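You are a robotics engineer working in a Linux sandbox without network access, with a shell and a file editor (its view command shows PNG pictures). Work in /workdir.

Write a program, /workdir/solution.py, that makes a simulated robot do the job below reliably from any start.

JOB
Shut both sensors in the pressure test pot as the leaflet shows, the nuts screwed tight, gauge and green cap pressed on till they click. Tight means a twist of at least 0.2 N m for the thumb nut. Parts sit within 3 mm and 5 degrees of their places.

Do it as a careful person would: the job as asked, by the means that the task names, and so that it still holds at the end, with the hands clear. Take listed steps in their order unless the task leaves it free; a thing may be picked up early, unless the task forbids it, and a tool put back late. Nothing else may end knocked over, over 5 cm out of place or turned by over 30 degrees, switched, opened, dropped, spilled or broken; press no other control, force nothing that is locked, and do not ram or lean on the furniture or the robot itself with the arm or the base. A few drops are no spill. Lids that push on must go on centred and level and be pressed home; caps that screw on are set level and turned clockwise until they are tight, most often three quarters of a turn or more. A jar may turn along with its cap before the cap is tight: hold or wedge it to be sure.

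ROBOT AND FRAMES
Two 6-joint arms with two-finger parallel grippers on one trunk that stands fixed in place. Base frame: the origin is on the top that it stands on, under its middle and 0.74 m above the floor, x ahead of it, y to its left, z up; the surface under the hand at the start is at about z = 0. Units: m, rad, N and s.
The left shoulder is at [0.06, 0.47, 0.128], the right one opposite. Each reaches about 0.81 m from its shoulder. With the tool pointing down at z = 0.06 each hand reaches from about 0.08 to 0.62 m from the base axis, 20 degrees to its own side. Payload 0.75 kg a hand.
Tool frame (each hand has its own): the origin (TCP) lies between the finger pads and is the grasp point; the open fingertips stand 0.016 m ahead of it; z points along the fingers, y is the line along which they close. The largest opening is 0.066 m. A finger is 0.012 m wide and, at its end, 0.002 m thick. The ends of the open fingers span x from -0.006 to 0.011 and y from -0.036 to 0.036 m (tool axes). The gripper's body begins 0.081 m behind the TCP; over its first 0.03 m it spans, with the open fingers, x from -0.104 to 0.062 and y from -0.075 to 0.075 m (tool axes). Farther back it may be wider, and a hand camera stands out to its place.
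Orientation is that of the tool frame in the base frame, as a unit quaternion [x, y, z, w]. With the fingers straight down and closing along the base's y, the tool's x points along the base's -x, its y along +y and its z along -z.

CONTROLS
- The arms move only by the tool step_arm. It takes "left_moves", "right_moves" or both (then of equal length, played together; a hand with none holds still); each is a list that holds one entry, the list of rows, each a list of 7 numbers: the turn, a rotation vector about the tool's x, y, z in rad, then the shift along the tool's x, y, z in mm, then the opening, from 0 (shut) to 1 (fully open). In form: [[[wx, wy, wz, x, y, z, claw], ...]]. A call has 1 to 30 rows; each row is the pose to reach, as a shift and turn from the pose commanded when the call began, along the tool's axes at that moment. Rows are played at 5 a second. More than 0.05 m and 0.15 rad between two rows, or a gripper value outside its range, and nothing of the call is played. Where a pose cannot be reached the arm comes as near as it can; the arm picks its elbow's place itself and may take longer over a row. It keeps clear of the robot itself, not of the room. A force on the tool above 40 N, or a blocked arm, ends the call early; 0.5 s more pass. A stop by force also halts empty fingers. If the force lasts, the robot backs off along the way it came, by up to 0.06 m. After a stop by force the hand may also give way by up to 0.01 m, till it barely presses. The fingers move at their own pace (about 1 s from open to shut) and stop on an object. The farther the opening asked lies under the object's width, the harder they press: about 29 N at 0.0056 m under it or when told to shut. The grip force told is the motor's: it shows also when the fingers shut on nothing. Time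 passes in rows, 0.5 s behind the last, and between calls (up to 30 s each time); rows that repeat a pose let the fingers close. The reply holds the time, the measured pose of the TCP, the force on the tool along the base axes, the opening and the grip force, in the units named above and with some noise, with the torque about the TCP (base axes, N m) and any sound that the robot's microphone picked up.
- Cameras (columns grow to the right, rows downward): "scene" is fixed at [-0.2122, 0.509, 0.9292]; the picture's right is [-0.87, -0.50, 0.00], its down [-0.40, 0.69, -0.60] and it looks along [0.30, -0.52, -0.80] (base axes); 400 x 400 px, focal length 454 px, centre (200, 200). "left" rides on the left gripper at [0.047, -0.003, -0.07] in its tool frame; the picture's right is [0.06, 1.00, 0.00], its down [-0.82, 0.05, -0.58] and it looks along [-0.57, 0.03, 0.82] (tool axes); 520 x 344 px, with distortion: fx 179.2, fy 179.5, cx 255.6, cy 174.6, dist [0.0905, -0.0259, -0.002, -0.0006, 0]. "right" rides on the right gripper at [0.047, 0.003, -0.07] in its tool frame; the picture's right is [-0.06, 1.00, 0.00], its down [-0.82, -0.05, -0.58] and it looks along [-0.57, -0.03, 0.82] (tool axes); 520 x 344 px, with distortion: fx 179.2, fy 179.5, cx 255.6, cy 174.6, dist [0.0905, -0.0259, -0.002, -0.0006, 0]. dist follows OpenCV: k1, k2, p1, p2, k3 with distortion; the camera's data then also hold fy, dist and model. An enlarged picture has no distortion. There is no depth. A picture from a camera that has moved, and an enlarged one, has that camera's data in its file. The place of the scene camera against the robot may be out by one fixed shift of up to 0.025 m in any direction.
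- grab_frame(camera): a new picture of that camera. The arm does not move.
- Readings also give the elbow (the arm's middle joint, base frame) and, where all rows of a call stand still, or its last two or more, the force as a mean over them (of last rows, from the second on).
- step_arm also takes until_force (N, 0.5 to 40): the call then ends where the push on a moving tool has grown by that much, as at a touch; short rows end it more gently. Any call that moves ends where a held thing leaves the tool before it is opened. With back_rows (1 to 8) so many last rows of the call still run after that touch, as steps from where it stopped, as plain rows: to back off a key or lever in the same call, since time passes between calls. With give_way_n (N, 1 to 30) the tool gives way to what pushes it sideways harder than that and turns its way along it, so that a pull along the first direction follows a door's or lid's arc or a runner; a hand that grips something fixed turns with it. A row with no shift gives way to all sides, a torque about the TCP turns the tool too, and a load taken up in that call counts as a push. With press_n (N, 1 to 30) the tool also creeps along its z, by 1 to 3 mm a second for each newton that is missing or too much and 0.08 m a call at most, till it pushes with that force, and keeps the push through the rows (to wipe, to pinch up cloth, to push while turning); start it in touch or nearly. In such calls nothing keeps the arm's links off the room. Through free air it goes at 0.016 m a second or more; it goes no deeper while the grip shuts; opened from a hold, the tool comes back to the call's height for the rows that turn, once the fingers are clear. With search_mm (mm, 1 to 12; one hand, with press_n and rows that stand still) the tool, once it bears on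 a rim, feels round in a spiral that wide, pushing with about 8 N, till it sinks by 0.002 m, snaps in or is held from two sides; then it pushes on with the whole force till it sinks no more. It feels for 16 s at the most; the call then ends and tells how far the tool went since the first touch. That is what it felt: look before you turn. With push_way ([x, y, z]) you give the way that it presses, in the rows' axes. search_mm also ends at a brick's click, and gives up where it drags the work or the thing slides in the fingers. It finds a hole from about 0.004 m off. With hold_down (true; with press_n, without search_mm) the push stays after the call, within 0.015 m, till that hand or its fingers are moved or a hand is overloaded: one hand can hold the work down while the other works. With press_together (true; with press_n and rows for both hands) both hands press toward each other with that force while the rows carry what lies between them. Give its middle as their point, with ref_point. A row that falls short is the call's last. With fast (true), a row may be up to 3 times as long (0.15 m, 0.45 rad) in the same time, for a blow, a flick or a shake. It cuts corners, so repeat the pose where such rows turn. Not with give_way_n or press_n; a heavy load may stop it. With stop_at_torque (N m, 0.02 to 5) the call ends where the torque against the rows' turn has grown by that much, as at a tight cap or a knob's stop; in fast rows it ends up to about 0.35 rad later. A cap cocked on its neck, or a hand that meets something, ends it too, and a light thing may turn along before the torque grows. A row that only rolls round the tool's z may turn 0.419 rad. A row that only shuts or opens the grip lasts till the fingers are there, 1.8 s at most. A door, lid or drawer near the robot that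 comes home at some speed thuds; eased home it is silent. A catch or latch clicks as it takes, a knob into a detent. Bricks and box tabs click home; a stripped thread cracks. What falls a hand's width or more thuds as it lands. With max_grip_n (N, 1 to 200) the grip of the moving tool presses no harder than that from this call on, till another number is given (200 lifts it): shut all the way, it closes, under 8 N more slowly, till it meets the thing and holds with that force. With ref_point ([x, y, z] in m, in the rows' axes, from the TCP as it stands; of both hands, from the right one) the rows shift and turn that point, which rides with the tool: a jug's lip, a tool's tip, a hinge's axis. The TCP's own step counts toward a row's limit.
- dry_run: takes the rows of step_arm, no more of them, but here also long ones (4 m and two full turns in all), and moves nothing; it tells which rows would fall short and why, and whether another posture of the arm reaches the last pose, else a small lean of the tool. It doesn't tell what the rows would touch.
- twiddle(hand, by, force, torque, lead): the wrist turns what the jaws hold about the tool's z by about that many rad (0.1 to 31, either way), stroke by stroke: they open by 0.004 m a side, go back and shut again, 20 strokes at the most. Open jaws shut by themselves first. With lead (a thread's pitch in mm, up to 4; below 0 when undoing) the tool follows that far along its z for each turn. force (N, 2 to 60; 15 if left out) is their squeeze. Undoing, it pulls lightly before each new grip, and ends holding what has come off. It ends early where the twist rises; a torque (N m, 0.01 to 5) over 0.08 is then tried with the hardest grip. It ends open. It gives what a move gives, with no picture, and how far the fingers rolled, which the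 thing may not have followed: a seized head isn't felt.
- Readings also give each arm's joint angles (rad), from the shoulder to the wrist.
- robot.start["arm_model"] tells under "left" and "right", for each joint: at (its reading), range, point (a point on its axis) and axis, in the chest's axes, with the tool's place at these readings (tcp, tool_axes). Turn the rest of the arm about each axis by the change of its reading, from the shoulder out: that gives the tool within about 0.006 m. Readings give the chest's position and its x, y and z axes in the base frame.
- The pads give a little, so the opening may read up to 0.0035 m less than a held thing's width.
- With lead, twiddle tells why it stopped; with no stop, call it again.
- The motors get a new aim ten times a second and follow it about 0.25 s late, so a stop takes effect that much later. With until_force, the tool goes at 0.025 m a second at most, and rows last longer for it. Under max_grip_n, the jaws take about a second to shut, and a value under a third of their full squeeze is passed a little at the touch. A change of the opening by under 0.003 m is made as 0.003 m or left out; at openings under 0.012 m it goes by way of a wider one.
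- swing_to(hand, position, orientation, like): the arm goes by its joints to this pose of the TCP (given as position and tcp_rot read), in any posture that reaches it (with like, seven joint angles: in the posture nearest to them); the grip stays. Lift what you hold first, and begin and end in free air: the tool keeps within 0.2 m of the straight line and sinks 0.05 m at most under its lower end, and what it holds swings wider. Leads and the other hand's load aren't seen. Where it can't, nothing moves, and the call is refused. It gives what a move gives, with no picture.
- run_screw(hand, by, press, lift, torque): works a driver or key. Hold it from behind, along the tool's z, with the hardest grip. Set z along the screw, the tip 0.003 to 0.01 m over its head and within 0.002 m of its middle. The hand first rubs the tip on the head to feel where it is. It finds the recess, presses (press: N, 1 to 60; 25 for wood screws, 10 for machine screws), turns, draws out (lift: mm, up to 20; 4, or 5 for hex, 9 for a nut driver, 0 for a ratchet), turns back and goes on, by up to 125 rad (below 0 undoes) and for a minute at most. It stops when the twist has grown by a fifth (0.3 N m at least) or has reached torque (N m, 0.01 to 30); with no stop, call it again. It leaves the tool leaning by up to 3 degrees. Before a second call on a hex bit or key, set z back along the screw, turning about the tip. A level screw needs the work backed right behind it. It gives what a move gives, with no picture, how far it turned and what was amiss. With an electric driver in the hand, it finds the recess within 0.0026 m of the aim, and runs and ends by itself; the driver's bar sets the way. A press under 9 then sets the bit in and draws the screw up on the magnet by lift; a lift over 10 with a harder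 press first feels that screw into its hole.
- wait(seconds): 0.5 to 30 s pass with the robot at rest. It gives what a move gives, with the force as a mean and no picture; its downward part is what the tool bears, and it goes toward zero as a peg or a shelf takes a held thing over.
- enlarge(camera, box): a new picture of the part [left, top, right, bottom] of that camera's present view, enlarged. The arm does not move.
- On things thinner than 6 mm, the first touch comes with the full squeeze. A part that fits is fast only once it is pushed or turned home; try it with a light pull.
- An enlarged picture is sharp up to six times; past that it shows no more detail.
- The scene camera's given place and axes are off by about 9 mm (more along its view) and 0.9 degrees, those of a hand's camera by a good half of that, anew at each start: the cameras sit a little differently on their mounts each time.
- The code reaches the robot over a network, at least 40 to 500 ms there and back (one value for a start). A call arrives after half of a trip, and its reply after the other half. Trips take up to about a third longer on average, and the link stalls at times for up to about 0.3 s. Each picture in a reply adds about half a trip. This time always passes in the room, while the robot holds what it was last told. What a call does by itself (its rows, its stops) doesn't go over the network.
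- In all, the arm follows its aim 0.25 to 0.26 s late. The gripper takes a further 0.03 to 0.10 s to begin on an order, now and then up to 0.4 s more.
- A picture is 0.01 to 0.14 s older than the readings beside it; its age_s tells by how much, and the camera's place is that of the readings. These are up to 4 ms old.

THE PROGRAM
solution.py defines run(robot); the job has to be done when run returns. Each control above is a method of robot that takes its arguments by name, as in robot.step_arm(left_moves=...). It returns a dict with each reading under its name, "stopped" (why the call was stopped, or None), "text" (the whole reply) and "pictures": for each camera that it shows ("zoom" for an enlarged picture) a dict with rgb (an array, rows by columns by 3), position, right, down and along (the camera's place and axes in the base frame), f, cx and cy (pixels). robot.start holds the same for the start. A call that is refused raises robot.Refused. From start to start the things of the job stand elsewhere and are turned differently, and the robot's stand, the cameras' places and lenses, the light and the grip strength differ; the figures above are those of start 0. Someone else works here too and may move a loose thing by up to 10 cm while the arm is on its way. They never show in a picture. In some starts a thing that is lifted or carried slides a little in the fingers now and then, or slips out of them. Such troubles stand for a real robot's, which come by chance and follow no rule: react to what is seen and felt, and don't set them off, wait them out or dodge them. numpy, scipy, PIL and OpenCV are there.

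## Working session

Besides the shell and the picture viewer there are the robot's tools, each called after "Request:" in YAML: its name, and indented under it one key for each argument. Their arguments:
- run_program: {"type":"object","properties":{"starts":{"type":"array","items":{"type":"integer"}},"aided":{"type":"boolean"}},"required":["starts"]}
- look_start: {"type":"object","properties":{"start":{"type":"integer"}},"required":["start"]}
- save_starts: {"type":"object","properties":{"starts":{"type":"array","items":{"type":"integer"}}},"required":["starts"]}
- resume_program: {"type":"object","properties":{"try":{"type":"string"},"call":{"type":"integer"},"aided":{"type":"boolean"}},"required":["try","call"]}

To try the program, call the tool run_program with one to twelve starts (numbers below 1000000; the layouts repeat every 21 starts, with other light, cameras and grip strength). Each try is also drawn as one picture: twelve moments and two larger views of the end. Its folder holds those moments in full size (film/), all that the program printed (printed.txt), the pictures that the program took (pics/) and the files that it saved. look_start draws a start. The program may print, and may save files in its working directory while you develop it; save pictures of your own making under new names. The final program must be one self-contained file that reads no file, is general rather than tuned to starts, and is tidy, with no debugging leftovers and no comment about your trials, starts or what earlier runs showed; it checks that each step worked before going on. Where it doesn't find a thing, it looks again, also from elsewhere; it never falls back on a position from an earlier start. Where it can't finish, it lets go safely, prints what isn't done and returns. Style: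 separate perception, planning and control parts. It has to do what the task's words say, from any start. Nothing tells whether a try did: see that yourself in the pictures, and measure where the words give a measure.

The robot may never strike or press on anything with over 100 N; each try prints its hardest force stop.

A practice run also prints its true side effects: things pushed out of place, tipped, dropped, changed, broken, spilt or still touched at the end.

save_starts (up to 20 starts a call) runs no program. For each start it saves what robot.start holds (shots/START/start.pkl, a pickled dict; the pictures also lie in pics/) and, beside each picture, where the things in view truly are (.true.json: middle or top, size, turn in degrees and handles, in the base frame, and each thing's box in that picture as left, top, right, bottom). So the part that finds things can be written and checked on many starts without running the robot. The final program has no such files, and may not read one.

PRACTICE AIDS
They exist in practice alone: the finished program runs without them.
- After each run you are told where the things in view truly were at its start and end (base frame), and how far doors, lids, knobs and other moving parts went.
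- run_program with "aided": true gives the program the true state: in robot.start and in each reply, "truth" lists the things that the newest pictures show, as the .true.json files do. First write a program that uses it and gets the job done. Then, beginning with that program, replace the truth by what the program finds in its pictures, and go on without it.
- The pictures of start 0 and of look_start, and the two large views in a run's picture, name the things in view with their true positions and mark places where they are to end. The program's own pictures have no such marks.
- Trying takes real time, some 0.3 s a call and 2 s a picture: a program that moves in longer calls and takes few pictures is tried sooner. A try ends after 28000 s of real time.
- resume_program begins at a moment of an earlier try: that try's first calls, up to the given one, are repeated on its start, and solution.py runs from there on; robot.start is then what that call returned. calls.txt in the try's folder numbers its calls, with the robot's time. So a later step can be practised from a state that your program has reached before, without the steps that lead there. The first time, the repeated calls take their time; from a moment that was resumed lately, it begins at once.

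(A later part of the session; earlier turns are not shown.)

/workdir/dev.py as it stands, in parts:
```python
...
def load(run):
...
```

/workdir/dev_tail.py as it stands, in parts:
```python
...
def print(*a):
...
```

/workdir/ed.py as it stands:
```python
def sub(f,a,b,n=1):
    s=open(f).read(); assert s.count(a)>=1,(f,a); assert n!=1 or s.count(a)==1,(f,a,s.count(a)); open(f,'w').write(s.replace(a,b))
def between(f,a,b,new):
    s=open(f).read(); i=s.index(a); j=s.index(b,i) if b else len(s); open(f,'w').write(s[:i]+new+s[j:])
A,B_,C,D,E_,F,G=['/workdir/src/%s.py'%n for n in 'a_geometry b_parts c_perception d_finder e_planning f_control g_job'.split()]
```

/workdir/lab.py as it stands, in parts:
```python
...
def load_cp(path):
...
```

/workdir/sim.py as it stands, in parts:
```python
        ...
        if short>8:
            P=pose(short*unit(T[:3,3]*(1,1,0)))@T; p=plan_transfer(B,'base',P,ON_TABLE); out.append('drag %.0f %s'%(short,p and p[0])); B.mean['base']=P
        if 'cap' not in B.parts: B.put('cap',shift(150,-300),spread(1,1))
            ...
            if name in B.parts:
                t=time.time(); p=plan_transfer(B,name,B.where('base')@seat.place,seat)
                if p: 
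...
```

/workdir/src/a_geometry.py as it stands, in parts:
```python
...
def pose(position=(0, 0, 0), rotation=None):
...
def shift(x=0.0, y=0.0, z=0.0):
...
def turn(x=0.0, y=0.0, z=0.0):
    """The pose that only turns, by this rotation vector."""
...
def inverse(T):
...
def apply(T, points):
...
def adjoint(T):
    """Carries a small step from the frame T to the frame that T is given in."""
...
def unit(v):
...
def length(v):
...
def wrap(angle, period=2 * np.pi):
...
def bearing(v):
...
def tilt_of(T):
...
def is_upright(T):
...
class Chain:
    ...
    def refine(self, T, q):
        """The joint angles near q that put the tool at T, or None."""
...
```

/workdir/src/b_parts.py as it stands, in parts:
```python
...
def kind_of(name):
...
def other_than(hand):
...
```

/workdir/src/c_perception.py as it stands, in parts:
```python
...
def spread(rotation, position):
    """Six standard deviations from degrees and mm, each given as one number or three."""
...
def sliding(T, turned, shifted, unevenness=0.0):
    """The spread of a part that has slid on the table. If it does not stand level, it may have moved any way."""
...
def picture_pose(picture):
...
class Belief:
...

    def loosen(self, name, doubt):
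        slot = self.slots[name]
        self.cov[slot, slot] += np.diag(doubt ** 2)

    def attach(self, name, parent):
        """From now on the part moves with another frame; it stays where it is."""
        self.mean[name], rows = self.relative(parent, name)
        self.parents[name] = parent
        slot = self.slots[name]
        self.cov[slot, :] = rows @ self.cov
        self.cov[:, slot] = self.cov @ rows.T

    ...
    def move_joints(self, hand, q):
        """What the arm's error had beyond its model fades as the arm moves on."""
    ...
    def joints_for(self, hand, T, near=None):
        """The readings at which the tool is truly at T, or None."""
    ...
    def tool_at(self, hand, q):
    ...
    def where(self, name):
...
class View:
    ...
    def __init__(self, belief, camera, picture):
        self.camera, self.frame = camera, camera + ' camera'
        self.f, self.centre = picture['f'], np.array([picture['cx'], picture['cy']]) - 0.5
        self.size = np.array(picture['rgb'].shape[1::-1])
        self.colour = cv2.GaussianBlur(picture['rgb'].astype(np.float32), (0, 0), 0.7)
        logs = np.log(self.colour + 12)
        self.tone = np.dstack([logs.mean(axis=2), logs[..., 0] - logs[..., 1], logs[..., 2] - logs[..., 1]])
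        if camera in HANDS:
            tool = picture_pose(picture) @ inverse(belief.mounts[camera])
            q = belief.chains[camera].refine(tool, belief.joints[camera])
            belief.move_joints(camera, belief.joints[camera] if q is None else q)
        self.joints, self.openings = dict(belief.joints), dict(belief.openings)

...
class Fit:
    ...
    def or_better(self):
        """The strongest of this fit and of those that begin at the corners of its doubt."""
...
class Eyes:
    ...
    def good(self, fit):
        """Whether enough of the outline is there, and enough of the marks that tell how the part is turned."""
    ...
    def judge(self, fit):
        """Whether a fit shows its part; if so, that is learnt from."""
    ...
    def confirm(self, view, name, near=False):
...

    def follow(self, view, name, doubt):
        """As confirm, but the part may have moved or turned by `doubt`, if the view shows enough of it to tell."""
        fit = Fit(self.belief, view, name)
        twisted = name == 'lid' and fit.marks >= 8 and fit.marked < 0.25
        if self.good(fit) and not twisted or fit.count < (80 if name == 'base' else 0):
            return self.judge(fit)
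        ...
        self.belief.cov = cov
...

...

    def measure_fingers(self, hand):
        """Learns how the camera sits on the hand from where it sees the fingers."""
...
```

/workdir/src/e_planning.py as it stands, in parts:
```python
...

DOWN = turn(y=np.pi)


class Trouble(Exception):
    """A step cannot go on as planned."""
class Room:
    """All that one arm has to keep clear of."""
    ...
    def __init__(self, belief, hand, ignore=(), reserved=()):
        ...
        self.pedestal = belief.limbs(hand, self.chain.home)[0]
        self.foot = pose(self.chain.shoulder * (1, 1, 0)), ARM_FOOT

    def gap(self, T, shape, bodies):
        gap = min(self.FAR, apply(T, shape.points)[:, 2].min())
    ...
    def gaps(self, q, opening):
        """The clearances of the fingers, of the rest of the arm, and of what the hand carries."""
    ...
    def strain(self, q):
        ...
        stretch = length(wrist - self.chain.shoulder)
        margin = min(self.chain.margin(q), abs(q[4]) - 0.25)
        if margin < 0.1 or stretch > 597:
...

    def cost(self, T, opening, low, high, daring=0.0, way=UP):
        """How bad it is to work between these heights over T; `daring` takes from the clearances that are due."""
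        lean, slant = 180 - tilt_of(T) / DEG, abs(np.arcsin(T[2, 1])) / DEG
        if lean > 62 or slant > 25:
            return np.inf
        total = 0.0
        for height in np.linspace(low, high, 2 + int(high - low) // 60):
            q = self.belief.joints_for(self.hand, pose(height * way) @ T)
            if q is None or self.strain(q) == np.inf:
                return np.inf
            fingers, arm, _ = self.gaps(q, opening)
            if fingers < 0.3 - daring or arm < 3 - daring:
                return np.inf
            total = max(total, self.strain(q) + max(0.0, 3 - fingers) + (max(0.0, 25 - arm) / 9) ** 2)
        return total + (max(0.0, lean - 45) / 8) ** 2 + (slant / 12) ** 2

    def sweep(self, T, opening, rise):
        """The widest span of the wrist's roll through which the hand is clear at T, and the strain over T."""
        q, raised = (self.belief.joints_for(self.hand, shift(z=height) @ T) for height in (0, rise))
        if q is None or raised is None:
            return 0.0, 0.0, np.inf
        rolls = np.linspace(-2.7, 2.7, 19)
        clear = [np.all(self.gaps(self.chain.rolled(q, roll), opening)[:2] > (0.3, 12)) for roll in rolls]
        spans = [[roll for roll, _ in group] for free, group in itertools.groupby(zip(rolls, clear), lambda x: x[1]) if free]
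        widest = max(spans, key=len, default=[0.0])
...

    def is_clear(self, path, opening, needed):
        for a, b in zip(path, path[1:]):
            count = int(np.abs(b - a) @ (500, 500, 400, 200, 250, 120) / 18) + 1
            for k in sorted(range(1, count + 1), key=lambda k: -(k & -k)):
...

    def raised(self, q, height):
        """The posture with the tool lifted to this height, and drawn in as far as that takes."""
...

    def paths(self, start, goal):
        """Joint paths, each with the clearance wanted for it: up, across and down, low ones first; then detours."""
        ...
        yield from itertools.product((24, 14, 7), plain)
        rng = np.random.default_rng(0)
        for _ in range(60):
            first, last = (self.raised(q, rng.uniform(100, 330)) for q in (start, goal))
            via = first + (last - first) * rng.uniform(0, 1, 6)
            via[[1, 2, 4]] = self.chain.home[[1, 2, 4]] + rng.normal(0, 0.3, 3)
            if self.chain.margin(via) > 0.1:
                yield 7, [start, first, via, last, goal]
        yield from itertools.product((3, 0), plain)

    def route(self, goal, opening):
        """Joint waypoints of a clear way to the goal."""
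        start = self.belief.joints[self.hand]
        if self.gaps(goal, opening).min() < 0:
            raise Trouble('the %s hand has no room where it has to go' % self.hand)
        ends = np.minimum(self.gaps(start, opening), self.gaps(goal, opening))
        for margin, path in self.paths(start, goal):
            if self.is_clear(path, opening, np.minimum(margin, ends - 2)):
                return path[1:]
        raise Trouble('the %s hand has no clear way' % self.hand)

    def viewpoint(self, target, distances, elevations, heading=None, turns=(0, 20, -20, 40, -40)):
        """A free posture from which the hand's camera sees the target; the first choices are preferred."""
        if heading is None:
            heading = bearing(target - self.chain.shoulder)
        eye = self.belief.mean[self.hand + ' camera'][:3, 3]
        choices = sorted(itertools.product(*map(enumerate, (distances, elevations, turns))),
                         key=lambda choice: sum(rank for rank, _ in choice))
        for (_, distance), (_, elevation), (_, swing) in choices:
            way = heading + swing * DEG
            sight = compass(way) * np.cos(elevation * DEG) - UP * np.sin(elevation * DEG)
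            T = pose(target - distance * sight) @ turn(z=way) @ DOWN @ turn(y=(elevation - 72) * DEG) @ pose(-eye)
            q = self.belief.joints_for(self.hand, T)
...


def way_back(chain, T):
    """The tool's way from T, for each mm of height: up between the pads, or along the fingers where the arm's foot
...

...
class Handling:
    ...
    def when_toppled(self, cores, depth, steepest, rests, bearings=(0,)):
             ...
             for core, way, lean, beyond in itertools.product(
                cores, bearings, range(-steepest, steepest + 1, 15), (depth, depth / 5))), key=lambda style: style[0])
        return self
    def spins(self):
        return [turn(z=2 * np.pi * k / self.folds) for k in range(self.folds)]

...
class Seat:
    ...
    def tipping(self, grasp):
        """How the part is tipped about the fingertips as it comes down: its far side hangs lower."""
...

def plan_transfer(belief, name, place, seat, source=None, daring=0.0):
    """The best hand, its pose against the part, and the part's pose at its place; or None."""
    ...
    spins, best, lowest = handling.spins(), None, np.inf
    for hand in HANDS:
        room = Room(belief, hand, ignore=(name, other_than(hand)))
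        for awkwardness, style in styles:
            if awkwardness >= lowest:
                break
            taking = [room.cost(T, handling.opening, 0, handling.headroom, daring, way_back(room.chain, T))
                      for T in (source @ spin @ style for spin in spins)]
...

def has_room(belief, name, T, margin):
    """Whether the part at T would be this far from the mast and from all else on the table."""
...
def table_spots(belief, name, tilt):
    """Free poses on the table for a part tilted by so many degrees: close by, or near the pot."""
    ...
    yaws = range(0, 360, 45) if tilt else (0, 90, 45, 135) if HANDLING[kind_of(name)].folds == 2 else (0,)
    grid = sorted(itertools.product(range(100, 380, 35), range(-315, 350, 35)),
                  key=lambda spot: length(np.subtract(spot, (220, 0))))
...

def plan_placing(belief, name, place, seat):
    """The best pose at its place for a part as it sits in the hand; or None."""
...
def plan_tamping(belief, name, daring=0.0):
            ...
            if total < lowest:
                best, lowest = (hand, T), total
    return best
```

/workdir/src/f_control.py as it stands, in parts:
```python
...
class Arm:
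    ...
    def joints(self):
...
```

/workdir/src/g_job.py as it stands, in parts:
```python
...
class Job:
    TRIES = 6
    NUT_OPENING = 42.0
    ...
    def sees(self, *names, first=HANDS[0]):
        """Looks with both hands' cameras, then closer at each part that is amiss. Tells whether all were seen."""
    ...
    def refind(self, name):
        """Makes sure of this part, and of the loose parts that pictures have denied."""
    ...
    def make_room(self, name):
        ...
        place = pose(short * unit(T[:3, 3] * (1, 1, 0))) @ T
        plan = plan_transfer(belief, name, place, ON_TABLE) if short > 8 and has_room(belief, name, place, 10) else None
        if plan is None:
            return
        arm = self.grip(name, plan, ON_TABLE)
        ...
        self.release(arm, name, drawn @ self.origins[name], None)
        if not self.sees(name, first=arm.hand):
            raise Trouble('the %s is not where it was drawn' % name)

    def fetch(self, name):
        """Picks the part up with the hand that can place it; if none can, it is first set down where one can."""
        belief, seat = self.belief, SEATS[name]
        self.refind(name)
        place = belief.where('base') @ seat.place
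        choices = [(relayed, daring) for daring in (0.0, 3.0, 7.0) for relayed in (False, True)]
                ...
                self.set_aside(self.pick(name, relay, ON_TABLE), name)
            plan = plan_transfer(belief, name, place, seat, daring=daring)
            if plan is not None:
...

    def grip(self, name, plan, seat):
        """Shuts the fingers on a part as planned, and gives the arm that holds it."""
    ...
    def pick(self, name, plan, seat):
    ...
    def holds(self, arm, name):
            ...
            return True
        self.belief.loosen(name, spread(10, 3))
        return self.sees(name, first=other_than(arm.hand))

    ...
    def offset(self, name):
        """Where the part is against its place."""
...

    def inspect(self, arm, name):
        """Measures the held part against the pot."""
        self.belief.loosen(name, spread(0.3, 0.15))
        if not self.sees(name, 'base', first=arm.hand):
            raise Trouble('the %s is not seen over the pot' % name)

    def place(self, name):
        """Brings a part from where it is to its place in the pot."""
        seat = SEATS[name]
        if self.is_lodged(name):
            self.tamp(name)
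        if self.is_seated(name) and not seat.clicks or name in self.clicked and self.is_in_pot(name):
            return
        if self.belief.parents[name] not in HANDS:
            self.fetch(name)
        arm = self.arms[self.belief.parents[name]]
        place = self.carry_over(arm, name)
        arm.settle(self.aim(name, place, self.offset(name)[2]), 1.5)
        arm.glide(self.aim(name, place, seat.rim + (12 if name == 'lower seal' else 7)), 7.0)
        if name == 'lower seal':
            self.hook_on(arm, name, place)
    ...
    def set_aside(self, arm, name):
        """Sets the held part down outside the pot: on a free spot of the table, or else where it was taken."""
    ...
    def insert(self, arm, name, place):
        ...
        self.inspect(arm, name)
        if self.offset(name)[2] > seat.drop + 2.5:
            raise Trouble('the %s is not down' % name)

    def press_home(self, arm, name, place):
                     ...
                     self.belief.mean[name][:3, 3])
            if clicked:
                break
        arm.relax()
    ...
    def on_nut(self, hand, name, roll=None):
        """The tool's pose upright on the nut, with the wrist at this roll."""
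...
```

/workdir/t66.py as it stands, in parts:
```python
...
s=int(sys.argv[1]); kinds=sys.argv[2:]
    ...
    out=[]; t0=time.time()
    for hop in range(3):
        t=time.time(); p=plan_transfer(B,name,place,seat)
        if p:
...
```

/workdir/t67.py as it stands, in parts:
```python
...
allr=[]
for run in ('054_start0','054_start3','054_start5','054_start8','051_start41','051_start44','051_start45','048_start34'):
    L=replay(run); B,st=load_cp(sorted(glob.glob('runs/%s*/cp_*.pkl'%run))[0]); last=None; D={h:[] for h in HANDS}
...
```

```bash
cd /workdir && cat > p2.py <<'EOF'
from ed import *
# one source for the arm's pose
sub(C,'''        if camera in HANDS:
            tool = picture_pose(picture) @ inverse(belief.mounts[camera])
            q = belief.chains[camera].refine(tool, belief.joints[camera])
            belief.move_joints(camera, belief.joints[camera] if q is None else q)
''','')
between(C,'    def loosen(self','    def attach(self','''    def loosen(self, name, doubt, frame=np.eye(4)):
        """Adds doubt, given in the part's own frame or in another one that moves with it."""
        slot, axes = self.slots[name], adjoint(frame) * doubt
        self.cov[slot, slot] += axes @ axes.T

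    def unsettle(self, name, amount=1.0):
        """Allows for a part having moved as it can: between the pads that hold it, in the pot, or on the table."""
        if self.parents[name] in HANDS:
            self.loosen(name, amount * spread((4, 6, 4), (4, 0.7, 4)), inverse(self.mean[name]) @ pose(FINGERTIP))
        else:
            self.loosen(name, amount * (spread(5, 4) if self.parents[name] else sliding(self.where(name), 6, 6)))

''')
between(C,'    def follow(self, view','    def measure_fingers','''    def follow(self, view, name):
        """As confirm, but the part may have moved a little, if the view shows enough of it to tell."""
        fit = Fit(self.belief, view, name)
        twisted = name == 'lid' and fit.marks >= 8 and fit.marked < 0.25
        if self.good(fit) and not twisted or fit.count < (80 if name == 'base' else 0):
            return self.judge(fit)
        cov = self.belief.cov.copy()
        self.belief.unsettle(name)
        moved = Fit(self.belief, view, name)
        moved = moved.or_better() if moved.count >= 12 else moved
        likely = self.good(moved) and moved.surprise < 18 and moved.count > 0.6 * fit.count
        if likely and (not self.good(fit) or moved.marked > 0.5):
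            return self.judge(moved)
        self.belief.cov = cov
        return self.judge(fit)

    def look(self, camera, *names):
        """Takes a picture of these parts and tells which parts it shows."""
        belief = self.belief
        view = self.view(camera, np.vstack([apply(belief.where(name), belief.parts[name].points) for name in names]))
        return {name for name in sorted(belief.parts, key=lambda name: name not in names)
                if (self.follow(view, name) if name in names else name != 'leaflet' and self.confirm(view, name))}

''')
sub(G,"        self.belief.loosen(name, spread(10, 3))\n","        self.belief.unsettle(name, 1.5)\n")
between(G,'    def inspect(self','    def place(self','''    def inspect(self, arm, name):
        """Measures the held part against the pot; a small one gets a picture of its own."""
        self.belief.loosen(name, spread(0.3, 0.15))
        measured = SHAPES[kind_of(name)].radius < 20 and name in self.eyes.look(arm.hand, name)
        if not self.sees(*['base'] if measured else [name, 'base'], first=arm.hand):
            raise Trouble('the %s is not seen over the pot' % name)

''')
sub(G,"        if self.offset(name)[2] > seat.drop + 2.5:\n            raise Trouble('the %s is not down' % name)","        if self.offset(name)[2] > seat.drop + 2.5 or length(self.offset(name)[:2]) > 4:\n            raise Trouble('the %s is not in' % name)")
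sub(G,"            if clicked:\n                break","            if clicked or self.offset(name)[2] < -6 or length(self.offset(name)[:2]) > 7:\n                break")
sub(G,"TRIES = 6","TRIES = 8")
# planning
sub(E_,"abs(q[4]) - 0.25","q[4] * np.sign(self.chain.home[4]) - 0.25")
sub(E_,"        self.foot = pose(self.chain.shoulder * (1, 1, 0)), ARM_FOOT\n","        self.foot = pose(self.chain.shoulder * (1, 1, 0)), ARM_FOOT\n        self.costs = {}\n")
between(E_,'    def cost(self','    def sweep(self','''    def cost(self, T, opening, low, high, daring=0.0, way=UP):
        """How bad it is to work between these heights over T; `daring` takes from the clearances that are due."""
        lean, slant = 180 - tilt_of(T) / DEG, abs(np.arcsin(T[2, 1])) / DEG
        if lean > 62 or slant > 25:
            return np.inf
        key = T.tobytes(), opening, low, high, daring
        if key not in self.costs:
            self.costs[key] = 0.0
            for height in np.linspace(low, high, 2 + int(high - low) // 60):
                if self.costs[key] < np.inf:
                    self.costs[key] = max(self.costs[key], self.cramp(pose(height * way) @ T, opening, daring))
        return self.costs[key] + (max(0.0, lean - 45) / 8) ** 2 + (slant / 12) ** 2

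    def cramp(self, T, opening, daring):
        """How strained and hemmed in the arm is with the tool at T."""
        q = self.belief.joints_for(self.hand, T)
        if q is None or self.strain(q) == np.inf:
            return np.inf
        fingers, arm, _ = self.gaps(q, opening)
        if fingers < 0.3 - daring or arm < 3 - daring:
            return np.inf
        return self.strain(q) + max(0.0, 3 - fingers) + (max(0.0, 25 - arm) / 9) ** 2

''')
between(E_,'    def paths(self','    def viewpoint(self','''    def arches(self, start, goal):
        """Joint paths that go up, across and down, the low ones first."""
        lowest = min(self.belief.tool_at(self.hand, q)[2, 3] for q in (start, goal))
        return [[start, self.raised(start, lowest + rise), self.raised(goal, lowest + rise), goal]
                for rise in (0, 30, 60, 90, 120, 160, 200, 250)]

    def detour(self, start, goal, is_clear):
        """Grows a tree of clear paths from each end until the two meet. Gives the joined path, or None."""
        rng, trees = np.random.default_rng(0), ([[start]], [[goal]])
        for number in range(1500):
            tree, facing = trees[number % 2], trees[1 - number % 2]
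            aim = rng.normal(start + (goal - start) * rng.uniform(0, 1, 6), 0.5)
            path = min(tree, key=lambda path: length((aim - path[-1]) * LEVERS))
            q = path[-1] + (aim - path[-1]) * min(1.0, rng.uniform(20, 150) / length((aim - path[-1]) * LEVERS))
            if self.strain(q) < 3 and is_clear([path[-1], q]):
                tree.append(path + [q])
                rest = min(facing, key=lambda path: length((q - path[-1]) * LEVERS))
                if is_clear([q, rest[-1]]):
                    return straightened((tree[-1] + rest[::-1])[::(-1) ** number], is_clear)
        return None

    def route(self, goal, opening):
        """Joint waypoints of a clear way to the goal, with as wide a margin as can be had."""
        start = self.belief.joints[self.hand]
        if self.gaps(goal, opening).min() < 0:
            raise Trouble('the %s hand has no room where it has to go' % self.hand)
        ends, arches = np.minimum(self.gaps(start, opening), self.gaps(goal, opening)), self.arches(start, goal)
        for margin in (24, 14, 7, 3, 0):
            is_clear = functools.partial(self.is_clear, opening=opening, needed=np.minimum(margin, ends - 2))
            path = next(filter(is_clear, arches), None) or margin < 10 and self.detour(start, goal, is_clear)
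            if path:
                return path[1:]
        raise Trouble('the %s hand has no clear way' % self.hand)

''')
sub(E_,"@ (500, 500, 400, 200, 250, 120) / 18)","@ LEVERS / 18)")
sub(E_,"DOWN = turn(y=np.pi)\n","DOWN = turn(y=np.pi)\nLEVERS = np.array([500, 500, 400, 200, 250, 120])  # mm that the hand may move for a rad of each joint\n")
sub(E_,"def way_back(chain, T):",'''def straightened(path, is_clear):
    """The path without the waypoints that it can do without."""
    if len(path) < 3:
        return path
    last = next(k for k in range(len(path) - 1, 0, -1) if k == 1 or is_clear([path[0], path[k]]))
    return path[:1] + straightened(path[last:], is_clear)


def way_back(chain, T):''')
between(E_,'def plan_transfer(','def has_room(','''def rooms_for(belief, name):
    """What each hand has to keep clear of when it takes this part, once the other hand has made way."""
    return [Room(belief, hand, ignore=(name, other_than(hand))) for hand in HANDS]


def plan_transfer(rooms, name, source, place, seat, daring=0.0):
    """The best hand, its pose against the part, and the part's pose at its place; or None."""
    handling = HANDLING[kind_of(name)]
    styles = handling.styles if is_upright(source) and is_upright(place) else handling.toppled_styles
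    spins, best, lowest = handling.spins(), None, np.inf
    for room in rooms:
        for awkwardness, style in styles:
            if awkwardness >= lowest:
                break
            taking = [room.cost(T, handling.opening, 0, handling.headroom, daring, way_back(room.chain, T))
                      for T in (source @ spin @ style for spin in spins)]
            if awkwardness + min(taking) >= lowest:
                continue
            putting = [room.cost(place @ spin @ seat.tipping(style) @ style, handling.loose, seat.lowest, seat.rise)
                       for spin in spins]
            for (first, cost), (last, more) in itertools.product(zip(spins, taking), zip(spins, putting)):
                roll = wrap(bearing((place @ last)[:3, 0]) - bearing((source @ first)[:3, 0]))
                total = awkwardness + cost + more + 0.1 * abs(roll)
                if total < lowest:
                    best, lowest = (room.hand, first @ style, place @ last @ inverse(first)), total
    return best


''')
between(E_,'    grid = sorted(itertools.product(range(100, 380','def plan_placing(','''    rng = np.random.default_rng(0)
    grid = sorted(itertools.product(range(100, 380, 35), range(-315, 350, 35), yaws),
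                  key=lambda spot: length(np.subtract(spot[:2], (220, 0))) + rng.uniform(0, 150))
    grid = [shift(x, y) @ turn(z=yaw * DEG) @ rest for x, y, yaw in grid]
    for spots, margin in ((close, 5), (grid, 50), (grid, 20)):
        yield from itertools.islice((spot for spot in spots if has_room(belief, name, spot, margin)), 24)


def stopovers(belief, name, place, seat):
    """Poses on the table from which a part can be brought to its place."""
    rooms = rooms_for(belief, name)
    for tilt in HANDLING[kind_of(name)].rests:
        if abs(tilt - tilt_of(belief.where(name)) / DEG) < 115:
            yield from itertools.islice((spot for spot in table_spots(belief, name, tilt)
                                         if plan_transfer(rooms, name, spot, place, seat)), 12)


def plan_relay(belief, name, place, seat, daring=0.0):
    """A transfer to a spot on the table from which the part can be brought to its place; or None."""
    rooms, source = rooms_for(belief, name), belief.where(name)
    plans = (plan_transfer(rooms, name, source, spot, ON_TABLE, daring) for spot in stopovers(belief, name, place, seat))
    return next(filter(None, plans), None)


def plan_parking(belief, name, place, seat):
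    """A pose on the table for a held part, from which it can be brought to its place; or None."""
    poses = (plan_placing(belief, name, spot, ON_TABLE) for spot in stopovers(belief, name, place, seat))
    return next((T for T in poses if T is not None), None)


''')
sub(E_,'''    for hand in HANDS:
        room = Room(belief, hand, ignore=(name, other_than(hand)))
        for awkwardness, aside''','''    for room in rooms_for(belief, name):
        for awkwardness, aside''')
sub(E_,"best, lowest = (hand, T), total","best, lowest = (room.hand, T), total")
sub(G,'''        plan = plan_transfer(belief, name, place, ON_TABLE) if short > 8 and has_room(belief, name, place, 10) else None
        if plan is None:
''','''        plan = (short > 8 and has_room(belief, name, place, 10)
                and plan_transfer(rooms_for(belief, name), name, T, place, ON_TABLE))
        if not plan:
''')
sub(G,"plan = plan_transfer(belief, name, place, seat, daring=daring)","plan = plan_transfer(rooms_for(belief, name), name, belief.where(name), place, seat, daring)")
sub(G,'''        for hand in HANDS:
            room = Room(belief, hand, ignore=(name, other_than(hand)))
            low, high, strain = room.sweep(self.on_nut(hand, name), self.NUT_OPENING, 35)
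            if high - low > 0.8 and strain < np.inf:
                options.append((high - low - strain - length(belief.between(name, hand)[:2, 3]) / 250, hand, low, high))
''','''        for room in rooms_for(belief, name):
            low, high, strain = room.sweep(self.on_nut(room.hand, name), self.NUT_OPENING, 35)
            if high - low > 0.8 and strain < np.inf:
                away = length(belief.between(name, room.hand)[:2, 3])
                options.append((high - low - strain - away / 250, room.hand, low, high))
''')
EOF
python3 p2.py && sed -i "s/plan_transfer(B,'base',P,ON_TABLE)/plan_transfer(rooms_for(B,'base'),'base',T,P,ON_TABLE)/; s/plan_transfer(B,name,B.where('base')@seat.place,seat)/plan_transfer(rooms_for(B,name),name,B.where(name),B.where('base')@seat.place,seat)/" sim.py && sed -i "s/plan_transfer(B,name,place,seat)/plan_transfer(rooms_for(B,name),name,B.where(name),place,seat)/" t66.py
cat > t69.py <<'EOF'
from lab import *
for tag in ('054_start5_975','054_start3_1030'):
    B,st=load_cp('/tmp/rr/cp_noway_%s.pkl'%tag); hand,goal,opening=pickle.load(open('/tmp/rr/noway_%s.pkl'%tag,'rb'))
    R=Room(B,hand); t=time.time()
    try: p=R.route(goal,opening); print(tag,'%.1fs'%(time.time()-t),[B.tool_at(hand,q)[:3,3].round() for q in p])
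    except Trouble as e: print(tag,e,time.time()-t)
for run,T in (('054_start0',None),):
    B,st=load_cp('runs/054_start0/cp_01.pkl'); sh=SHAPES['cap']
    z=unit(np.array([.49,.87,0])); x=np.array([0,0,1.]); T=pose((155.75,-125.78,5.6),np.c_[x,np.cross(z,x),z]); B.put('cap',T,spread(1,1))
    seat=SEATS['cap']; place=B.where('base')@seat.place; t=time.time()
    print(plan_transfer(rooms_for(B,'cap'),'cap',T,place,seat),time.time()-t); p=plan_relay(B,'cap',place,seat); print(time.time()-t)
    if p: print(p[0],180-tilt_of(T@p[1])/DEG,180-tilt_of(p[2]@p[1])/DEG,p[2][:3,3],tilt_of(p[2])/DEG)
EOF
(python3 sim.py 0 3 8 12 > o1.txt 2>&1 &); python3 t69.py; sleep 20; cat o1.txt
```

```text
054_start5_975 0.7s [array([109., -15., 110.]), array([119.,  11., 168.]), array([163.,  25., 204.])]
054_start3_1030 2.4s [array([ 93., -91., 110.]), array([111., -32.,  65.])]
None 2.7184765338897705
166.8766005039215
0 lol:l/10/0.0+5.6 cre:l/3/0.0+4.8 se1:r/0/0.0+0.9 se2:r/0/0.0+2.1 bal:l/15/0.0+0.1 upl:l/0/0.4+0.0 lid:r/0/0.0+0.0 nu1:r/15/0.0+0.0 [4.9] nu2:r/30/0.1+0.0 [5.4] nu3:r/0/0.0+0.0 [5.4] gae:r/0/0.0+0.2 cap:r/25/0.2+2.8
3 drag 15 right lol:l/10/0.0+5.6 cradle:NONE/relay ('left', array([ 29., 313.]))/6.3s se1:r/0/0.0+1.1 se2:r/0/0.0+2.1 bal:l/0/0.0+0.4 upl:l/0/0.4+0.0 lid:r/0/0.0+0.2 nu1:r/22/0.9+0.0 [4.2] nu2:r/22/0.0+0.0 [5.4] nu3:r/0/0.0+0.0 [5.4] gae:r/15/0.0+0.0 cap:r/25/0.2+2.8
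8 lol:r/10/0.0+5.6 cre:r/3/0.9+4.8 se1:l/0/0.0+0.9 se2:l/0/0.0+2.1 bal:r/0/0.0+0.0 upl:r/0/0.4+0.0 lid:l/0/0.0+0.1 nu1:l/0/0.0+0.1 [3.9] nu2:l/15/0.0+0.0 [5.4] [5.4] gae:l/0/0.0+0.4 cap:l/30/0.0+0.0
12 lol:r/10/0.0+5.6 cre:r/3/2.0+4.8 se1:l/0/0.0+0.9 se2:l/0/0.0+2.1 bal:r/0/0.0+0.0 upl:r/0/0.4+0.0 lid:l/0/0.0+0.1 nu1:l/43/3.3+0.4 [3.9] nu2:l/30/0.5+0.0 [5.4] nu3:l/0/0.0+0.0 [5.4] gae:l/15/0.0+0.0 cap:l/30/0.0+1.0
```

```bash
cd /workdir && cat > t70.py <<'EOF'
from lab import *
B,st=load_cp('runs/054_start0/cp_01.pkl'); sh=SHAPES['cap']; H=HANDLING['cap']
z=unit(np.array([.49,.87,0])); x=np.array([0,0,1.]); T=pose((155.75,-125.78,5.6),np.c_[x,np.cross(z,x),z]); B.put('cap',T,spread(1,1))
print({n:B.where(n)[:3,3].round() for n in B.parts})
for room in rooms_for(B,'cap'):
    for aw,style in H.toppled_styles:
        for k,spin in enumerate(H.spins()):
            G=T@spin@style; lean,slant=180-tilt_of(G)/DEG,np.arcsin(G[2,1])/DEG
            if lean>62 or abs(slant)>5 or aw>=2 and abs(apply(G,FINGERTIP)[2]-5)>0.6: continue
            o=[]
            for h in (0,55):
                q=B.joints_for(room.hand,shift(z=h)@G); o.append(None if q is None else (round(room.strain(q),1),room.gaps(q,H.opening)[:2].round(1)))
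            print(room.hand,'%.1f'%aw,'z',G[:3,2].round(1),'x',G[:3,0].round(1),'tip',apply(G,FINGERTIP).round(1),o)
EOF
python3 t70.py
```

```text
{'upper seal': array([207., -27., 104.]), 'lower seal': array([207., -28.,  13.]), 'cradle': array([206., -28.,  25.]), 'barrel': array([206., -27.,  20.]), 'base': array([206., -28.,  -0.]), 'lid': array([207., -28., 107.]), 'cap': array([ 156., -126.,    6.]), 'holder': array([  67., -213.,    0.]), 'leaflet': array([500., -50.,   0.]), 'sensor 1': array([216., -28.,  32.]), 'sensor 2': array([197., -27.,  32.]), 'nut 1': array([269., -29., 120.]), 'nut 2': array([176.,  26., 121.]), 'nut 3': array([175., -81., 121.]), 'gauge': array([207., -27., 132.])}
left 0.5 z [-0.4 -0.8 -0.5] x [-0.2 -0.4  0.9] tip [ 158.6 -120.6    4.1] [(0.0, array([ -7.1, -37.4])), (0.0, array([ -2.3, -23.8]))]
left 0.5 z [-0.4 -0.8 -0.5] x [ 0.2  0.4 -0.9] tip [ 158.6 -120.6    4.1] [(0.0, array([ -3.5, -37.5])), (0.0, array([ -1.4, -29.4]))]
left 0.8 z [-0.3 -0.6 -0.7] x [-0.3 -0.6  0.7] tip [ 158.9 -120.2    3.5] [(np.float64(0.0), array([ -2.2, -35.5])), (0.0, array([ -2. , -38.3]))]
left 0.8 z [-0.3 -0.6 -0.7] x [ 0.3  0.6 -0.7] tip [ 158.9 -120.2    3.5] [(0.0, array([  1.5, -39.9])), (0.0, array([  3.3, -31.3]))]
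left 1.0 z [-0.2 -0.4 -0.9] x [-0.4 -0.8  0.5] tip [ 159.2 -119.7    3. ] [(0.0, array([  2.3, -36.2])), (0.0, array([  3.9, -25.4]))]
left 1.0 z [-0.2 -0.4 -0.9] x [ 0.4  0.8 -0.5] tip [ 159.2 -119.7    3. ] [(0.0, array([  2.6, -38.9])), (0.0, array([  5.3, -24.6]))]
left 1.2 z [-0.1 -0.2 -1. ] x [-0.5 -0.8  0.3] tip [ 159.5 -119.1    2.7] [(0.9, array([  2.3, -25.5])), (1.2, array([  3. , -14.6]))]
left 1.2 z [-0.1 -0.2 -1. ] x [ 0.5  0.8 -0.3] tip [ 159.5 -119.1    2.7] [(1.3, array([  2.3, -24.9])), (1.7, array([ 3. , -6.3]))]
left 1.5 z [ 0. -0. -1.] x [-0.5 -0.9 -0. ] tip [ 159.9 -118.4    2.6] [(inf, array([  2.2, -20. ])), None]
left 1.5 z [-0. -0. -1.] x [ 0.5  0.9 -0. ] tip [ 159.9 -118.4    2.6] [None, None]
left 1.8 z [ 0.1  0.2 -1. ] x [-0.5 -0.8 -0.3] tip [ 160.3 -117.7    2.7] [None, None]
left 1.8 z [ 0.1  0.2 -1. ] x [0.5 0.8 0.3] tip [ 160.3 -117.7    2.7] [None, None]
left 2.5 z [-0.4 -0.8 -0.5] x [-0.2 -0.4  0.9] tip [ 159.7 -118.8    5.3] [(0.0, array([ -6.8, -36.2])), (0.0, array([ -2.2, -22.5]))]
left 2.5 z [-0.4 -0.8 -0.5] x [ 0.2  0.4 -0.9] tip [ 159.7 -118.8    5.3] [(0.0, array([ -3.1, -37.5])), (0.0, array([ -1.7, -29.4]))]
left 2.8 z [-0.3 -0.6 -0.7] x [-0.3 -0.6  0.7] tip [ 159.7 -118.7    5.2] [(np.float64(0.0), array([ -1.7, -35.5])), (0.0, array([ -1.9, -38.3]))]
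left 2.8 z [-0.3 -0.6 -0.7] x [ 0.3  0.6 -0.7] tip [ 159.7 -118.7    5.2] [(0.0, array([  1.9, -39.9])), (0.0, array([  0.9, -31.3]))]
left 3.0 z [-0.2 -0.4 -0.9] x [-0.4 -0.8  0.5] tip [ 159.8 -118.6    5.1] [(0.0, array([  2.5, -36.2])), (0.0, array([  2.8, -24.3]))]
left 3.0 z [-0.2 -0.4 -0.9] x [ 0.4  0.8 -0.5] tip [ 159.8 -118.6    5.1] [(0.0, array([  4.7, -38.9])), (0.0, array([  2.9, -23. ]))]
left 3.2 z [-0.1 -0.2 -1. ] x [-0.5 -0.8  0.3] tip [ 159.8 -118.5    5. ] [(0.9, array([  4.6, -23.1])), (1.2, array([  0.6, -17. ]))]
left 3.2 z [-0.1 -0.2 -1. ] x [ 0.5  0.8 -0.3] tip [ 159.8 -118.5    5. ] [(1.3, array([  4.6, -22.5])), (1.7, array([ 0.6, -6.3]))]
left 3.5 z [ 0. -0. -1.] x [-0.5 -0.9 -0. ] tip [ 159.9 -118.4    5. ] [(inf, array([  4.6, -22.4])), None]
left 3.5 z [-0. -0. -1.] x [ 0.5  0.9 -0. ] tip [ 159.9 -118.4    5. ] [None, None]
left 3.8 z [ 0.1  0.2 -1. ] x [-0.5 -0.8 -0.3] tip [ 160.  -118.2    5. ] [None, None]
left 3.8 z [ 0.1  0.2 -1. ] x [0.5 0.8 0.3] tip [ 160.  -118.2    5. ] [None, None]
left 4.0 z [ 0.2  0.4 -0.9] x [-0.4 -0.8 -0.5] tip [ 160.1 -118.1    5.1] [None, None]
left 4.0 z [ 0.2  0.4 -0.9] x [0.4 0.8 0.5] tip [ 160.1 -118.1    5.1] [None, None]
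left 4.2 z [ 0.3  0.6 -0.7] x [-0.3 -0.6 -0.7] tip [ 160.1 -118.     5.2] [None, None]
left 4.2 z [ 0.3  0.6 -0.7] x [0.3 0.6 0.7] tip [ 160.1 -118.     5.2] [None, None]
left 4.5 z [ 0.4  0.8 -0.5] x [-0.2 -0.4 -0.9] tip [ 160.2 -117.9    5.3] [None, None]
left 4.5 z [ 0.4  0.8 -0.5] x [0.2 0.4 0.9] tip [ 160.2 -117.9    5.3] [None, None]
right 0.5 z [-0.4 -0.8 -0.5] x [-0.2 -0.4  0.9] tip [ 158.6 -120.6    4.1] [(inf, array([ -7.1, -37.4])), (inf, array([ -2.3, -24.2]))]
right 0.5 z [-0.4 -0.8 -0.5] x [ 0.2  0.4 -0.9] tip [ 158.6 -120.6    4.1] [(inf, array([ -3.5, -37.5])), (inf, array([ -1.4, -29.4]))]
right 0.8 z [-0.3 -0.6 -0.7] x [-0.3 -0.6  0.7] tip [ 158.9 -120.2    3.5] [(0.6, array([ -2.2, -35.5])), (1.3, array([ -2. , -38.3]))]
right 0.8 z [-0.3 -0.6 -0.7] x [ 0.3  0.6 -0.7] tip [ 158.9 -120.2    3.5] [(inf, array([  1.5, -39.9])), (inf, array([  3.3, -31.3]))]
right 1.0 z [-0.2 -0.4 -0.9] x [-0.4 -0.8  0.5] tip [ 159.2 -119.7    3. ] [(0.0, array([  2.3, -36.2])), (0.0, array([  3.9, -25.4]))]
right 1.0 z [-0.2 -0.4 -0.9] x [ 0.4  0.8 -0.5] tip [ 159.2 -119.7    3. ] [(inf, array([  2.6, -38.9])), (inf, array([  5.3, -24.6]))]
right 1.2 z [-0.1 -0.2 -1. ] x [-0.5 -0.8  0.3] tip [ 159.5 -119.1    2.7] [(0.0, array([  2.3, -25.5])), (0.0, array([  3. , -14.6]))]
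right 1.2 z [-0.1 -0.2 -1. ] x [ 0.5  0.8 -0.3] tip [ 159.5 -119.1    2.7] [(inf, array([  2.3, -24.9])), (inf, array([ 3. , -6.3]))]
right 1.5 z [ 0. -0. -1.] x [-0.5 -0.9 -0. ] tip [ 159.9 -118.4    2.6] [(0.0, array([  2.2, -20. ])), (0.0, array([ 4.2, -3.5]))]
right 1.5 z [-0. -0. -1.] x [ 0.5  0.9 -0. ] tip [ 159.9 -118.4    2.6] [(1.8, array([  2.2, -10.7])), (1.8, array([14.1,  7.5]))]
right 1.8 z [ 0.1  0.2 -1. ] x [-0.5 -0.8 -0.3] tip [ 160.3 -117.7    2.7] [(np.float64(0.7), array([ 2.3, -8. ])), (0.0, array([19. , 17.3]))]
right 1.8 z [ 0.1  0.2 -1. ] x [0.5 0.8 0.3] tip [ 160.3 -117.7    2.7] [(np.float64(0.9), array([ 2.3, -1.7])), (1.1, array([28.7, 18.6]))]
right 2.5 z [-0.4 -0.8 -0.5] x [-0.2 -0.4  0.9] tip [ 159.7 -118.8    5.3] [(inf, array([ -6.8, -36.2])), (inf, array([ -2.2, -23. ]))]
right 2.5 z [-0.4 -0.8 -0.5] x [ 0.2  0.4 -0.9] tip [ 159.7 -118.8    5.3] [(inf, array([ -3.1, -37.5])), (inf, array([ -1.7, -29.4]))]
right 2.8 z [-0.3 -0.6 -0.7] x [-0.3 -0.6  0.7] tip [ 159.7 -118.7    5.2] [(0.7, array([ -1.7, -35.5])), (1.4, array([ -1.9, -38.3]))]
right 2.8 z [-0.3 -0.6 -0.7] x [ 0.3  0.6 -0.7] tip [ 159.7 -118.7    5.2] [(inf, array([  1.9, -39.9])), (inf, array([  0.9, -31.3]))]
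right 3.0 z [-0.2 -0.4 -0.9] x [-0.4 -0.8  0.5] tip [ 159.8 -118.6    5.1] [(0.0, array([  2.5, -36.2])), (0.0, array([  2.8, -24.3]))]
right 3.0 z [-0.2 -0.4 -0.9] x [ 0.4  0.8 -0.5] tip [ 159.8 -118.6    5.1] [(inf, array([  4.7, -38.9])), (inf, array([  2.9, -23. ]))]
right 3.2 z [-0.1 -0.2 -1. ] x [-0.5 -0.8  0.3] tip [ 159.8 -118.5    5. ] [(0.0, array([  4.6, -23.1])), (0.0, array([  0.6, -17. ]))]
right 3.2 z [-0.1 -0.2 -1. ] x [ 0.5  0.8 -0.3] tip [ 159.8 -118.5    5. ] [(inf, array([  4.6, -22.5])), (2.1, array([ 0.6, -6.3]))]
right 3.5 z [ 0. -0. -1.] x [-0.5 -0.9 -0. ] tip [ 159.9 -118.4    5. ] [(0.0, array([  4.6, -22.4])), (0.0, array([ 3.9, -1.1]))]
right 3.5 z [-0. -0. -1.] x [ 0.5  0.9 -0. ] tip [ 159.9 -118.4    5. ] [(1.8, array([  4.6, -10.7])), (1.8, array([14.3,  7.5]))]
right 3.8 z [ 0.1  0.2 -1. ] x [-0.5 -0.8 -0.3] tip [ 160.  -118.2    5. ] [(np.float64(0.7), array([ 4.6, -5.6])), (0.0, array([19.7, 17.7]))]
right 3.8 z [ 0.1  0.2 -1. ] x [0.5 0.8 0.3] tip [ 160.  -118.2    5. ] [(0.9, array([ 4.6, -1.7])), (1.1, array([29.1, 21. ]))]
right 4.0 z [ 0.2  0.4 -0.9] x [-0.4 -0.8 -0.5] tip [ 160.1 -118.1    5.1] [(inf, array([ 4.7, 14.2])), (np.float64(1.5), array([33.1, 32.4]))]
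right 4.0 z [ 0.2  0.4 -0.9] x [0.4 0.8 0.5] tip [ 160.1 -118.1    5.1] [(inf, array([ 4.3, 22.7])), (np.float64(1.6), array([33.6, 35.1]))]
right 4.2 z [ 0.3  0.6 -0.7] x [-0.3 -0.6 -0.7] tip [ 160.1 -118.     5.2] [(inf, array([3.2, 9.6])), (inf, array([34.7, 40. ]))]
right 4.2 z [ 0.3  0.6 -0.7] x [0.3 0.6 0.7] tip [ 160.1 -118.     5.2] [(inf, array([ 2.6, -8. ])), (inf, array([35.1, 40. ]))]
right 4.5 z [ 0.4  0.8 -0.5] x [-0.2 -0.4 -0.9] tip [ 160.2 -117.9    5.3] [(inf, array([ 1.6, -7.6])), (inf, array([36.5, 37.2]))]
right 4.5 z [ 0.4  0.8 -0.5] x [0.2 0.4 0.9] tip [ 160.2 -117.9    5.3] [(inf, array([  1.1, -36.2])), (inf, array([36.5,  2.7]))]
```

```bash
cd /workdir && cat > p3.py <<'EOF'
from ed import *
sub(E_,"range(-steepest, steepest + 1, 15)","np.arange(-steepest, steepest + 1, 7.5)")
between(E_,'''    rooms, source = rooms_for(belief, name), belief.where(name)''','def plan_parking','''    transfer = functools.partial(plan_transfer, rooms_for(belief, name), name, belief.where(name))
    if transfer(belief.where(name), ON_TABLE, daring) is None:
        return None
    return next(filter(None, (transfer(T, ON_TABLE, daring) for T in stopovers(belief, name, place, seat))), None)


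''')
EOF
python3 p3.py; (timeout 560 python3 t66.py 3 cap nut > o1.txt 2>&1 &); python3 t69.py;  timeout 400 python3 t66.py 3 sensor gauge; cat o1.txt
```

```text
054_start5_975 0.7s [array([109., -15., 110.]), array([119.,  11., 168.]), array([163.,  25., 204.])]
054_start3_1030 2.3s [array([ 93., -91., 110.]), array([111., -32.,  65.])]
None 5.2975029945373535
293.9141504764557
sensor 1 90 x [204.  88.] direct left lean 38->52 (1.3s)
sensor 1 90 x [228. 101.] direct left lean 38->52 (1.0s)
sensor 1 90 y [278.  45.] none(1.0s) | relay left lean 45->45 tilt 0 at [345.   0.] (3.5s) | direct left lean 15->15 (2.7s)
sensor 1 90 y [ 295. -165.] none(1.1s) | relay right lean 45->45 tilt 0 at [345.   0.] (3.0s) | direct left lean 15->15 (2.0s)
gauge 44.4 x [236. -95.] direct right lean 37->8 (3.0s)
gauge 44.4 x [ 217. -164.] direct right lean 11->45 (3.8s)
gauge 90 x [242. 135.] direct left lean 45->45 (1.5s)
gauge 90 x [ 318. -167.] direct right lean 33->60 (3.6s)
gauge 180 x [106. 232.] none(8.0s) | relay left lean 45->45 tilt 90 at [183. 140.] (37.7s) | direct left lean 45->45 (1.1s)
gauge 180 x [224. 235.] none(8.1s) | relay left lean 45->45 tilt 90 at [183. 140.] (36.1s) | direct left lean 45->45 (1.1s)
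nut 1 90 x [215. 112.] direct left lean 45->45 (1.0s)
nut 1 90 x [139.  82.] none(2.3s) | relay left lean 30->33 tilt 90 at [340.  65.] (39.5s) | direct left lean 40->52 (4.0s)
nut 1 180 x [ 139. -249.] none(6.9s) | relay right lean 38->54 tilt 90 at [345.  -8.] (9.3s) | direct left lean 45->45 (1.3s)
nut 1 180 x [141. -93.] none(11.2s) | relay right lean 38->52 tilt 90 at [345.  -8.] (14.4s) | direct left lean 45->45 (1.2s)
nut 1 45 x [118.  70.] direct left lean 24->52 (4.8s)
nut 1 45 x [255. 109.] direct left lean 30->15 (1.6s)
cap 90 x [277.  80.] none(6.2s) | relay left lean 45->45 tilt 0 at [310.  70.] (12.4s) | direct left lean 15->15 (6.3s)
cap 90 x [ 304. -198.] none(6.4s) | relay right lean 38->53 tilt 0 at [310.  70.] (11.5s) | direct left lean 15->15 (6.3s)
cap 180 x [ 249. -104.] none(17.2s) | NO RELAY(223.7s)
```

```bash
cd /workdir && cat > p4.py <<'EOF'
from ed import *
between(E_,'def plan_transfer(','def has_room(','''def plan_transfer(rooms, name, source, place, seat, daring=0.0):
    """The best hand, its pose against the part, and the part's pose at its place; or None."""
    handling = HANDLING[kind_of(name)]
    styles = handling.styles if is_upright(source) and is_upright(place) else handling.toppled_styles
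    spins, best, lowest = handling.spins(), None, np.inf

    def taking(room, style):
        return [room.cost(T, handling.opening, 0, handling.headroom, daring, way_back(room.chain, T))
                for T in source @ spins @ style]

    def putting(room, style):
        return [room.cost(T, handling.loose, seat.lowest, seat.rise) for T in place @ spins @ seat.tipping(style) @ style]

    for room, (awkwardness, style) in itertools.product(rooms, styles):
        if awkwardness < lowest and awkwardness + min((taking if seat is ON_TABLE else putting)(room, style)) < lowest:
            for (first, cost), (last, more) in itertools.product(
                    zip(spins, taking(room, style)), zip(spins, putting(room, style))):
                if awkwardness + cost + more < lowest:
                    roll = wrap(bearing((place @ last)[:3, 0]) - bearing((source @ first)[:3, 0]))
                    total = awkwardness + cost + more + 0.1 * abs(roll)
                    if total < lowest:
                        best, lowest = (room.hand, first @ style, place @ last @ inverse(first)), total
    return best


''')
sub(E_,"        return [turn(z=2 * np.pi * k / self.folds) for k in range(self.folds)]","        return np.array([turn(z=2 * np.pi * k / self.folds) for k in range(self.folds)])")
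sub(E_,"    grid = [shift(x, y) @ turn(z=yaw * DEG) @ rest for x, y, yaw in grid]\n","    grid = [shift(x, y) @ turn(z=yaw * DEG) @ rest for x, y, yaw in grid if length(T[:2, 3] - (x, y)) > 30]\n")
between(E_,'def stopovers(','def plan_relay(','''def stopovers(belief, name, place, seat):
    """Poses on the table from which a part can be brought to its place; for a toppled one, then any free pose."""
    rooms, T = rooms_for(belief, name), belief.where(name)
    tilts = [tilt for tilt in HANDLING[kind_of(name)].rests if abs(tilt - tilt_of(T) / DEG) < 115]
    for tilt in tilts:
        yield from itertools.islice((spot for spot in table_spots(belief, name, tilt)
                                     if plan_transfer(rooms, name, spot, place, seat)), 12)
    for tilt in [] if is_upright(T) else tilts:
        yield from itertools.islice(table_spots(belief, name, tilt), 12)


''')
sub(E_,'def plan_parking(','''def plan_fetching(belief, name, place, seat):
    """A transfer of a part to its place or else to a stopover, as little daring as can be; and whether it is direct.
    A part that would not stand firmly on the table goes there only as the last resort."""
    choices = [(relayed, daring) for daring in (0.0, 3.0, 7.0) for relayed in (False, True)]
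    for relayed, daring in sorted(choices) if kind_of(name) in UNSTEADY else choices:
        plan = (plan_relay(belief, name, place, seat, daring) if relayed
                else plan_transfer(rooms_for(belief, name), name, belief.where(name), place, seat, daring))
        if plan is not None:
            return plan, not relayed
    raise Trouble('no hand can bring the %s to its place' % name)


def plan_parking(''')
between(G,'''        belief, seat = self.belief, SEATS[name]
        self.refind(name)
        place = belief.where('base') @ seat.place''','    def grip(self','''        seat = SEATS[name]
        for _ in range(4):
            self.refind(name)
            place = self.belief.where('base') @ seat.place
            plan, direct = plan_fetching(self.belief, name, place, seat)
            if direct:
                self.places[name] = seat.place @ inverse(place) @ plan[2]
                return self.pick(name, plan, seat)
            self.set_aside(self.pick(name, plan, ON_TABLE), name)
        raise Trouble('the %s cannot be gripped as it has to be' % name)

''')
sub(G,'''        self.eyes.look(arm.hand, name)

    def is_in_pot''','''        if not self.sees(name, first=arm.hand):
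            raise Trouble('the %s is not where it was set down' % name)

    def is_in_pot''')
EOF
python3 p4.py; sed -i 's/for hop in range(3)/for hop in range(4)/' t66.py; (timeout 560 python3 t66.py 3 cap > o1.txt 2>&1 &); python3 t69.py;  python3 sim.py 0 3; sleep 60; cat o1.txt
```

```text
054_start5_975 1.1s [array([109., -15., 110.]), array([119.,  11., 168.]), array([163.,  25., 204.])]
054_start3_1030 4.0s [array([ 93., -91., 110.]), array([111., -32.,  65.])]
None 39.70978260040283
124.4987850189209
right 22.5 29.754160561059507 [165.05 100.05   6.7 ] 90.0
0 lol:l/10/0.0+5.6 cre:l/3/0.0+4.8 se1:r/0/0.0+0.9 se2:r/0/0.0+2.1 bal:l/15/0.0+0.1 upl:l/0/0.4+0.0 lid:r/0/0.0+0.0 nu1:r/15/0.0+0.0 [4.9] nu2:r/30/0.1+0.0 [5.4] nu3:r/0/0.0+0.0 [5.4] gae:r/0/0.0+0.2 cap:r/25/0.2+2.8
3 drag 15 right lol:l/10/0.0+5.6 cradle:NONE/relay ('left', array([ 29., 313.]))/4.3s se1:r/0/0.0+1.1 se2:r/0/0.0+2.1 bal:l/0/0.0+0.4 upl:l/0/0.4+0.0 lid:r/0/0.0+0.2 nu1:r/22/0.9+0.0 [4.2] nu2:r/22/0.0+0.0 [5.4] nu3:r/0/0.0+0.0 [5.4] gae:r/15/0.0+0.0 cap:r/25/0.2+2.8
cap 90 x [ 89. -39.] none(28.0s) | NO RELAY(6.1s)
cap 90 x [216. 113.] none(28.6s) | relay left lean 38->53 tilt 0 at [310.  70.] (16.0s) | direct left lean 15->15 (8.1s)
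cap 180 x [137.  74.] none(19.4s) | relay left lean 53->38 tilt 90 at [310.  77.] (47.1s) | none(21.8s) | relay left lean 21->12 tilt 90 at [345.  -7.] (41.2s) | none(19.6s) | relay left lean 38->53 tilt 0 at [310.  70.] (11.0s) | direct left lean 15->15 (5.5s)
```

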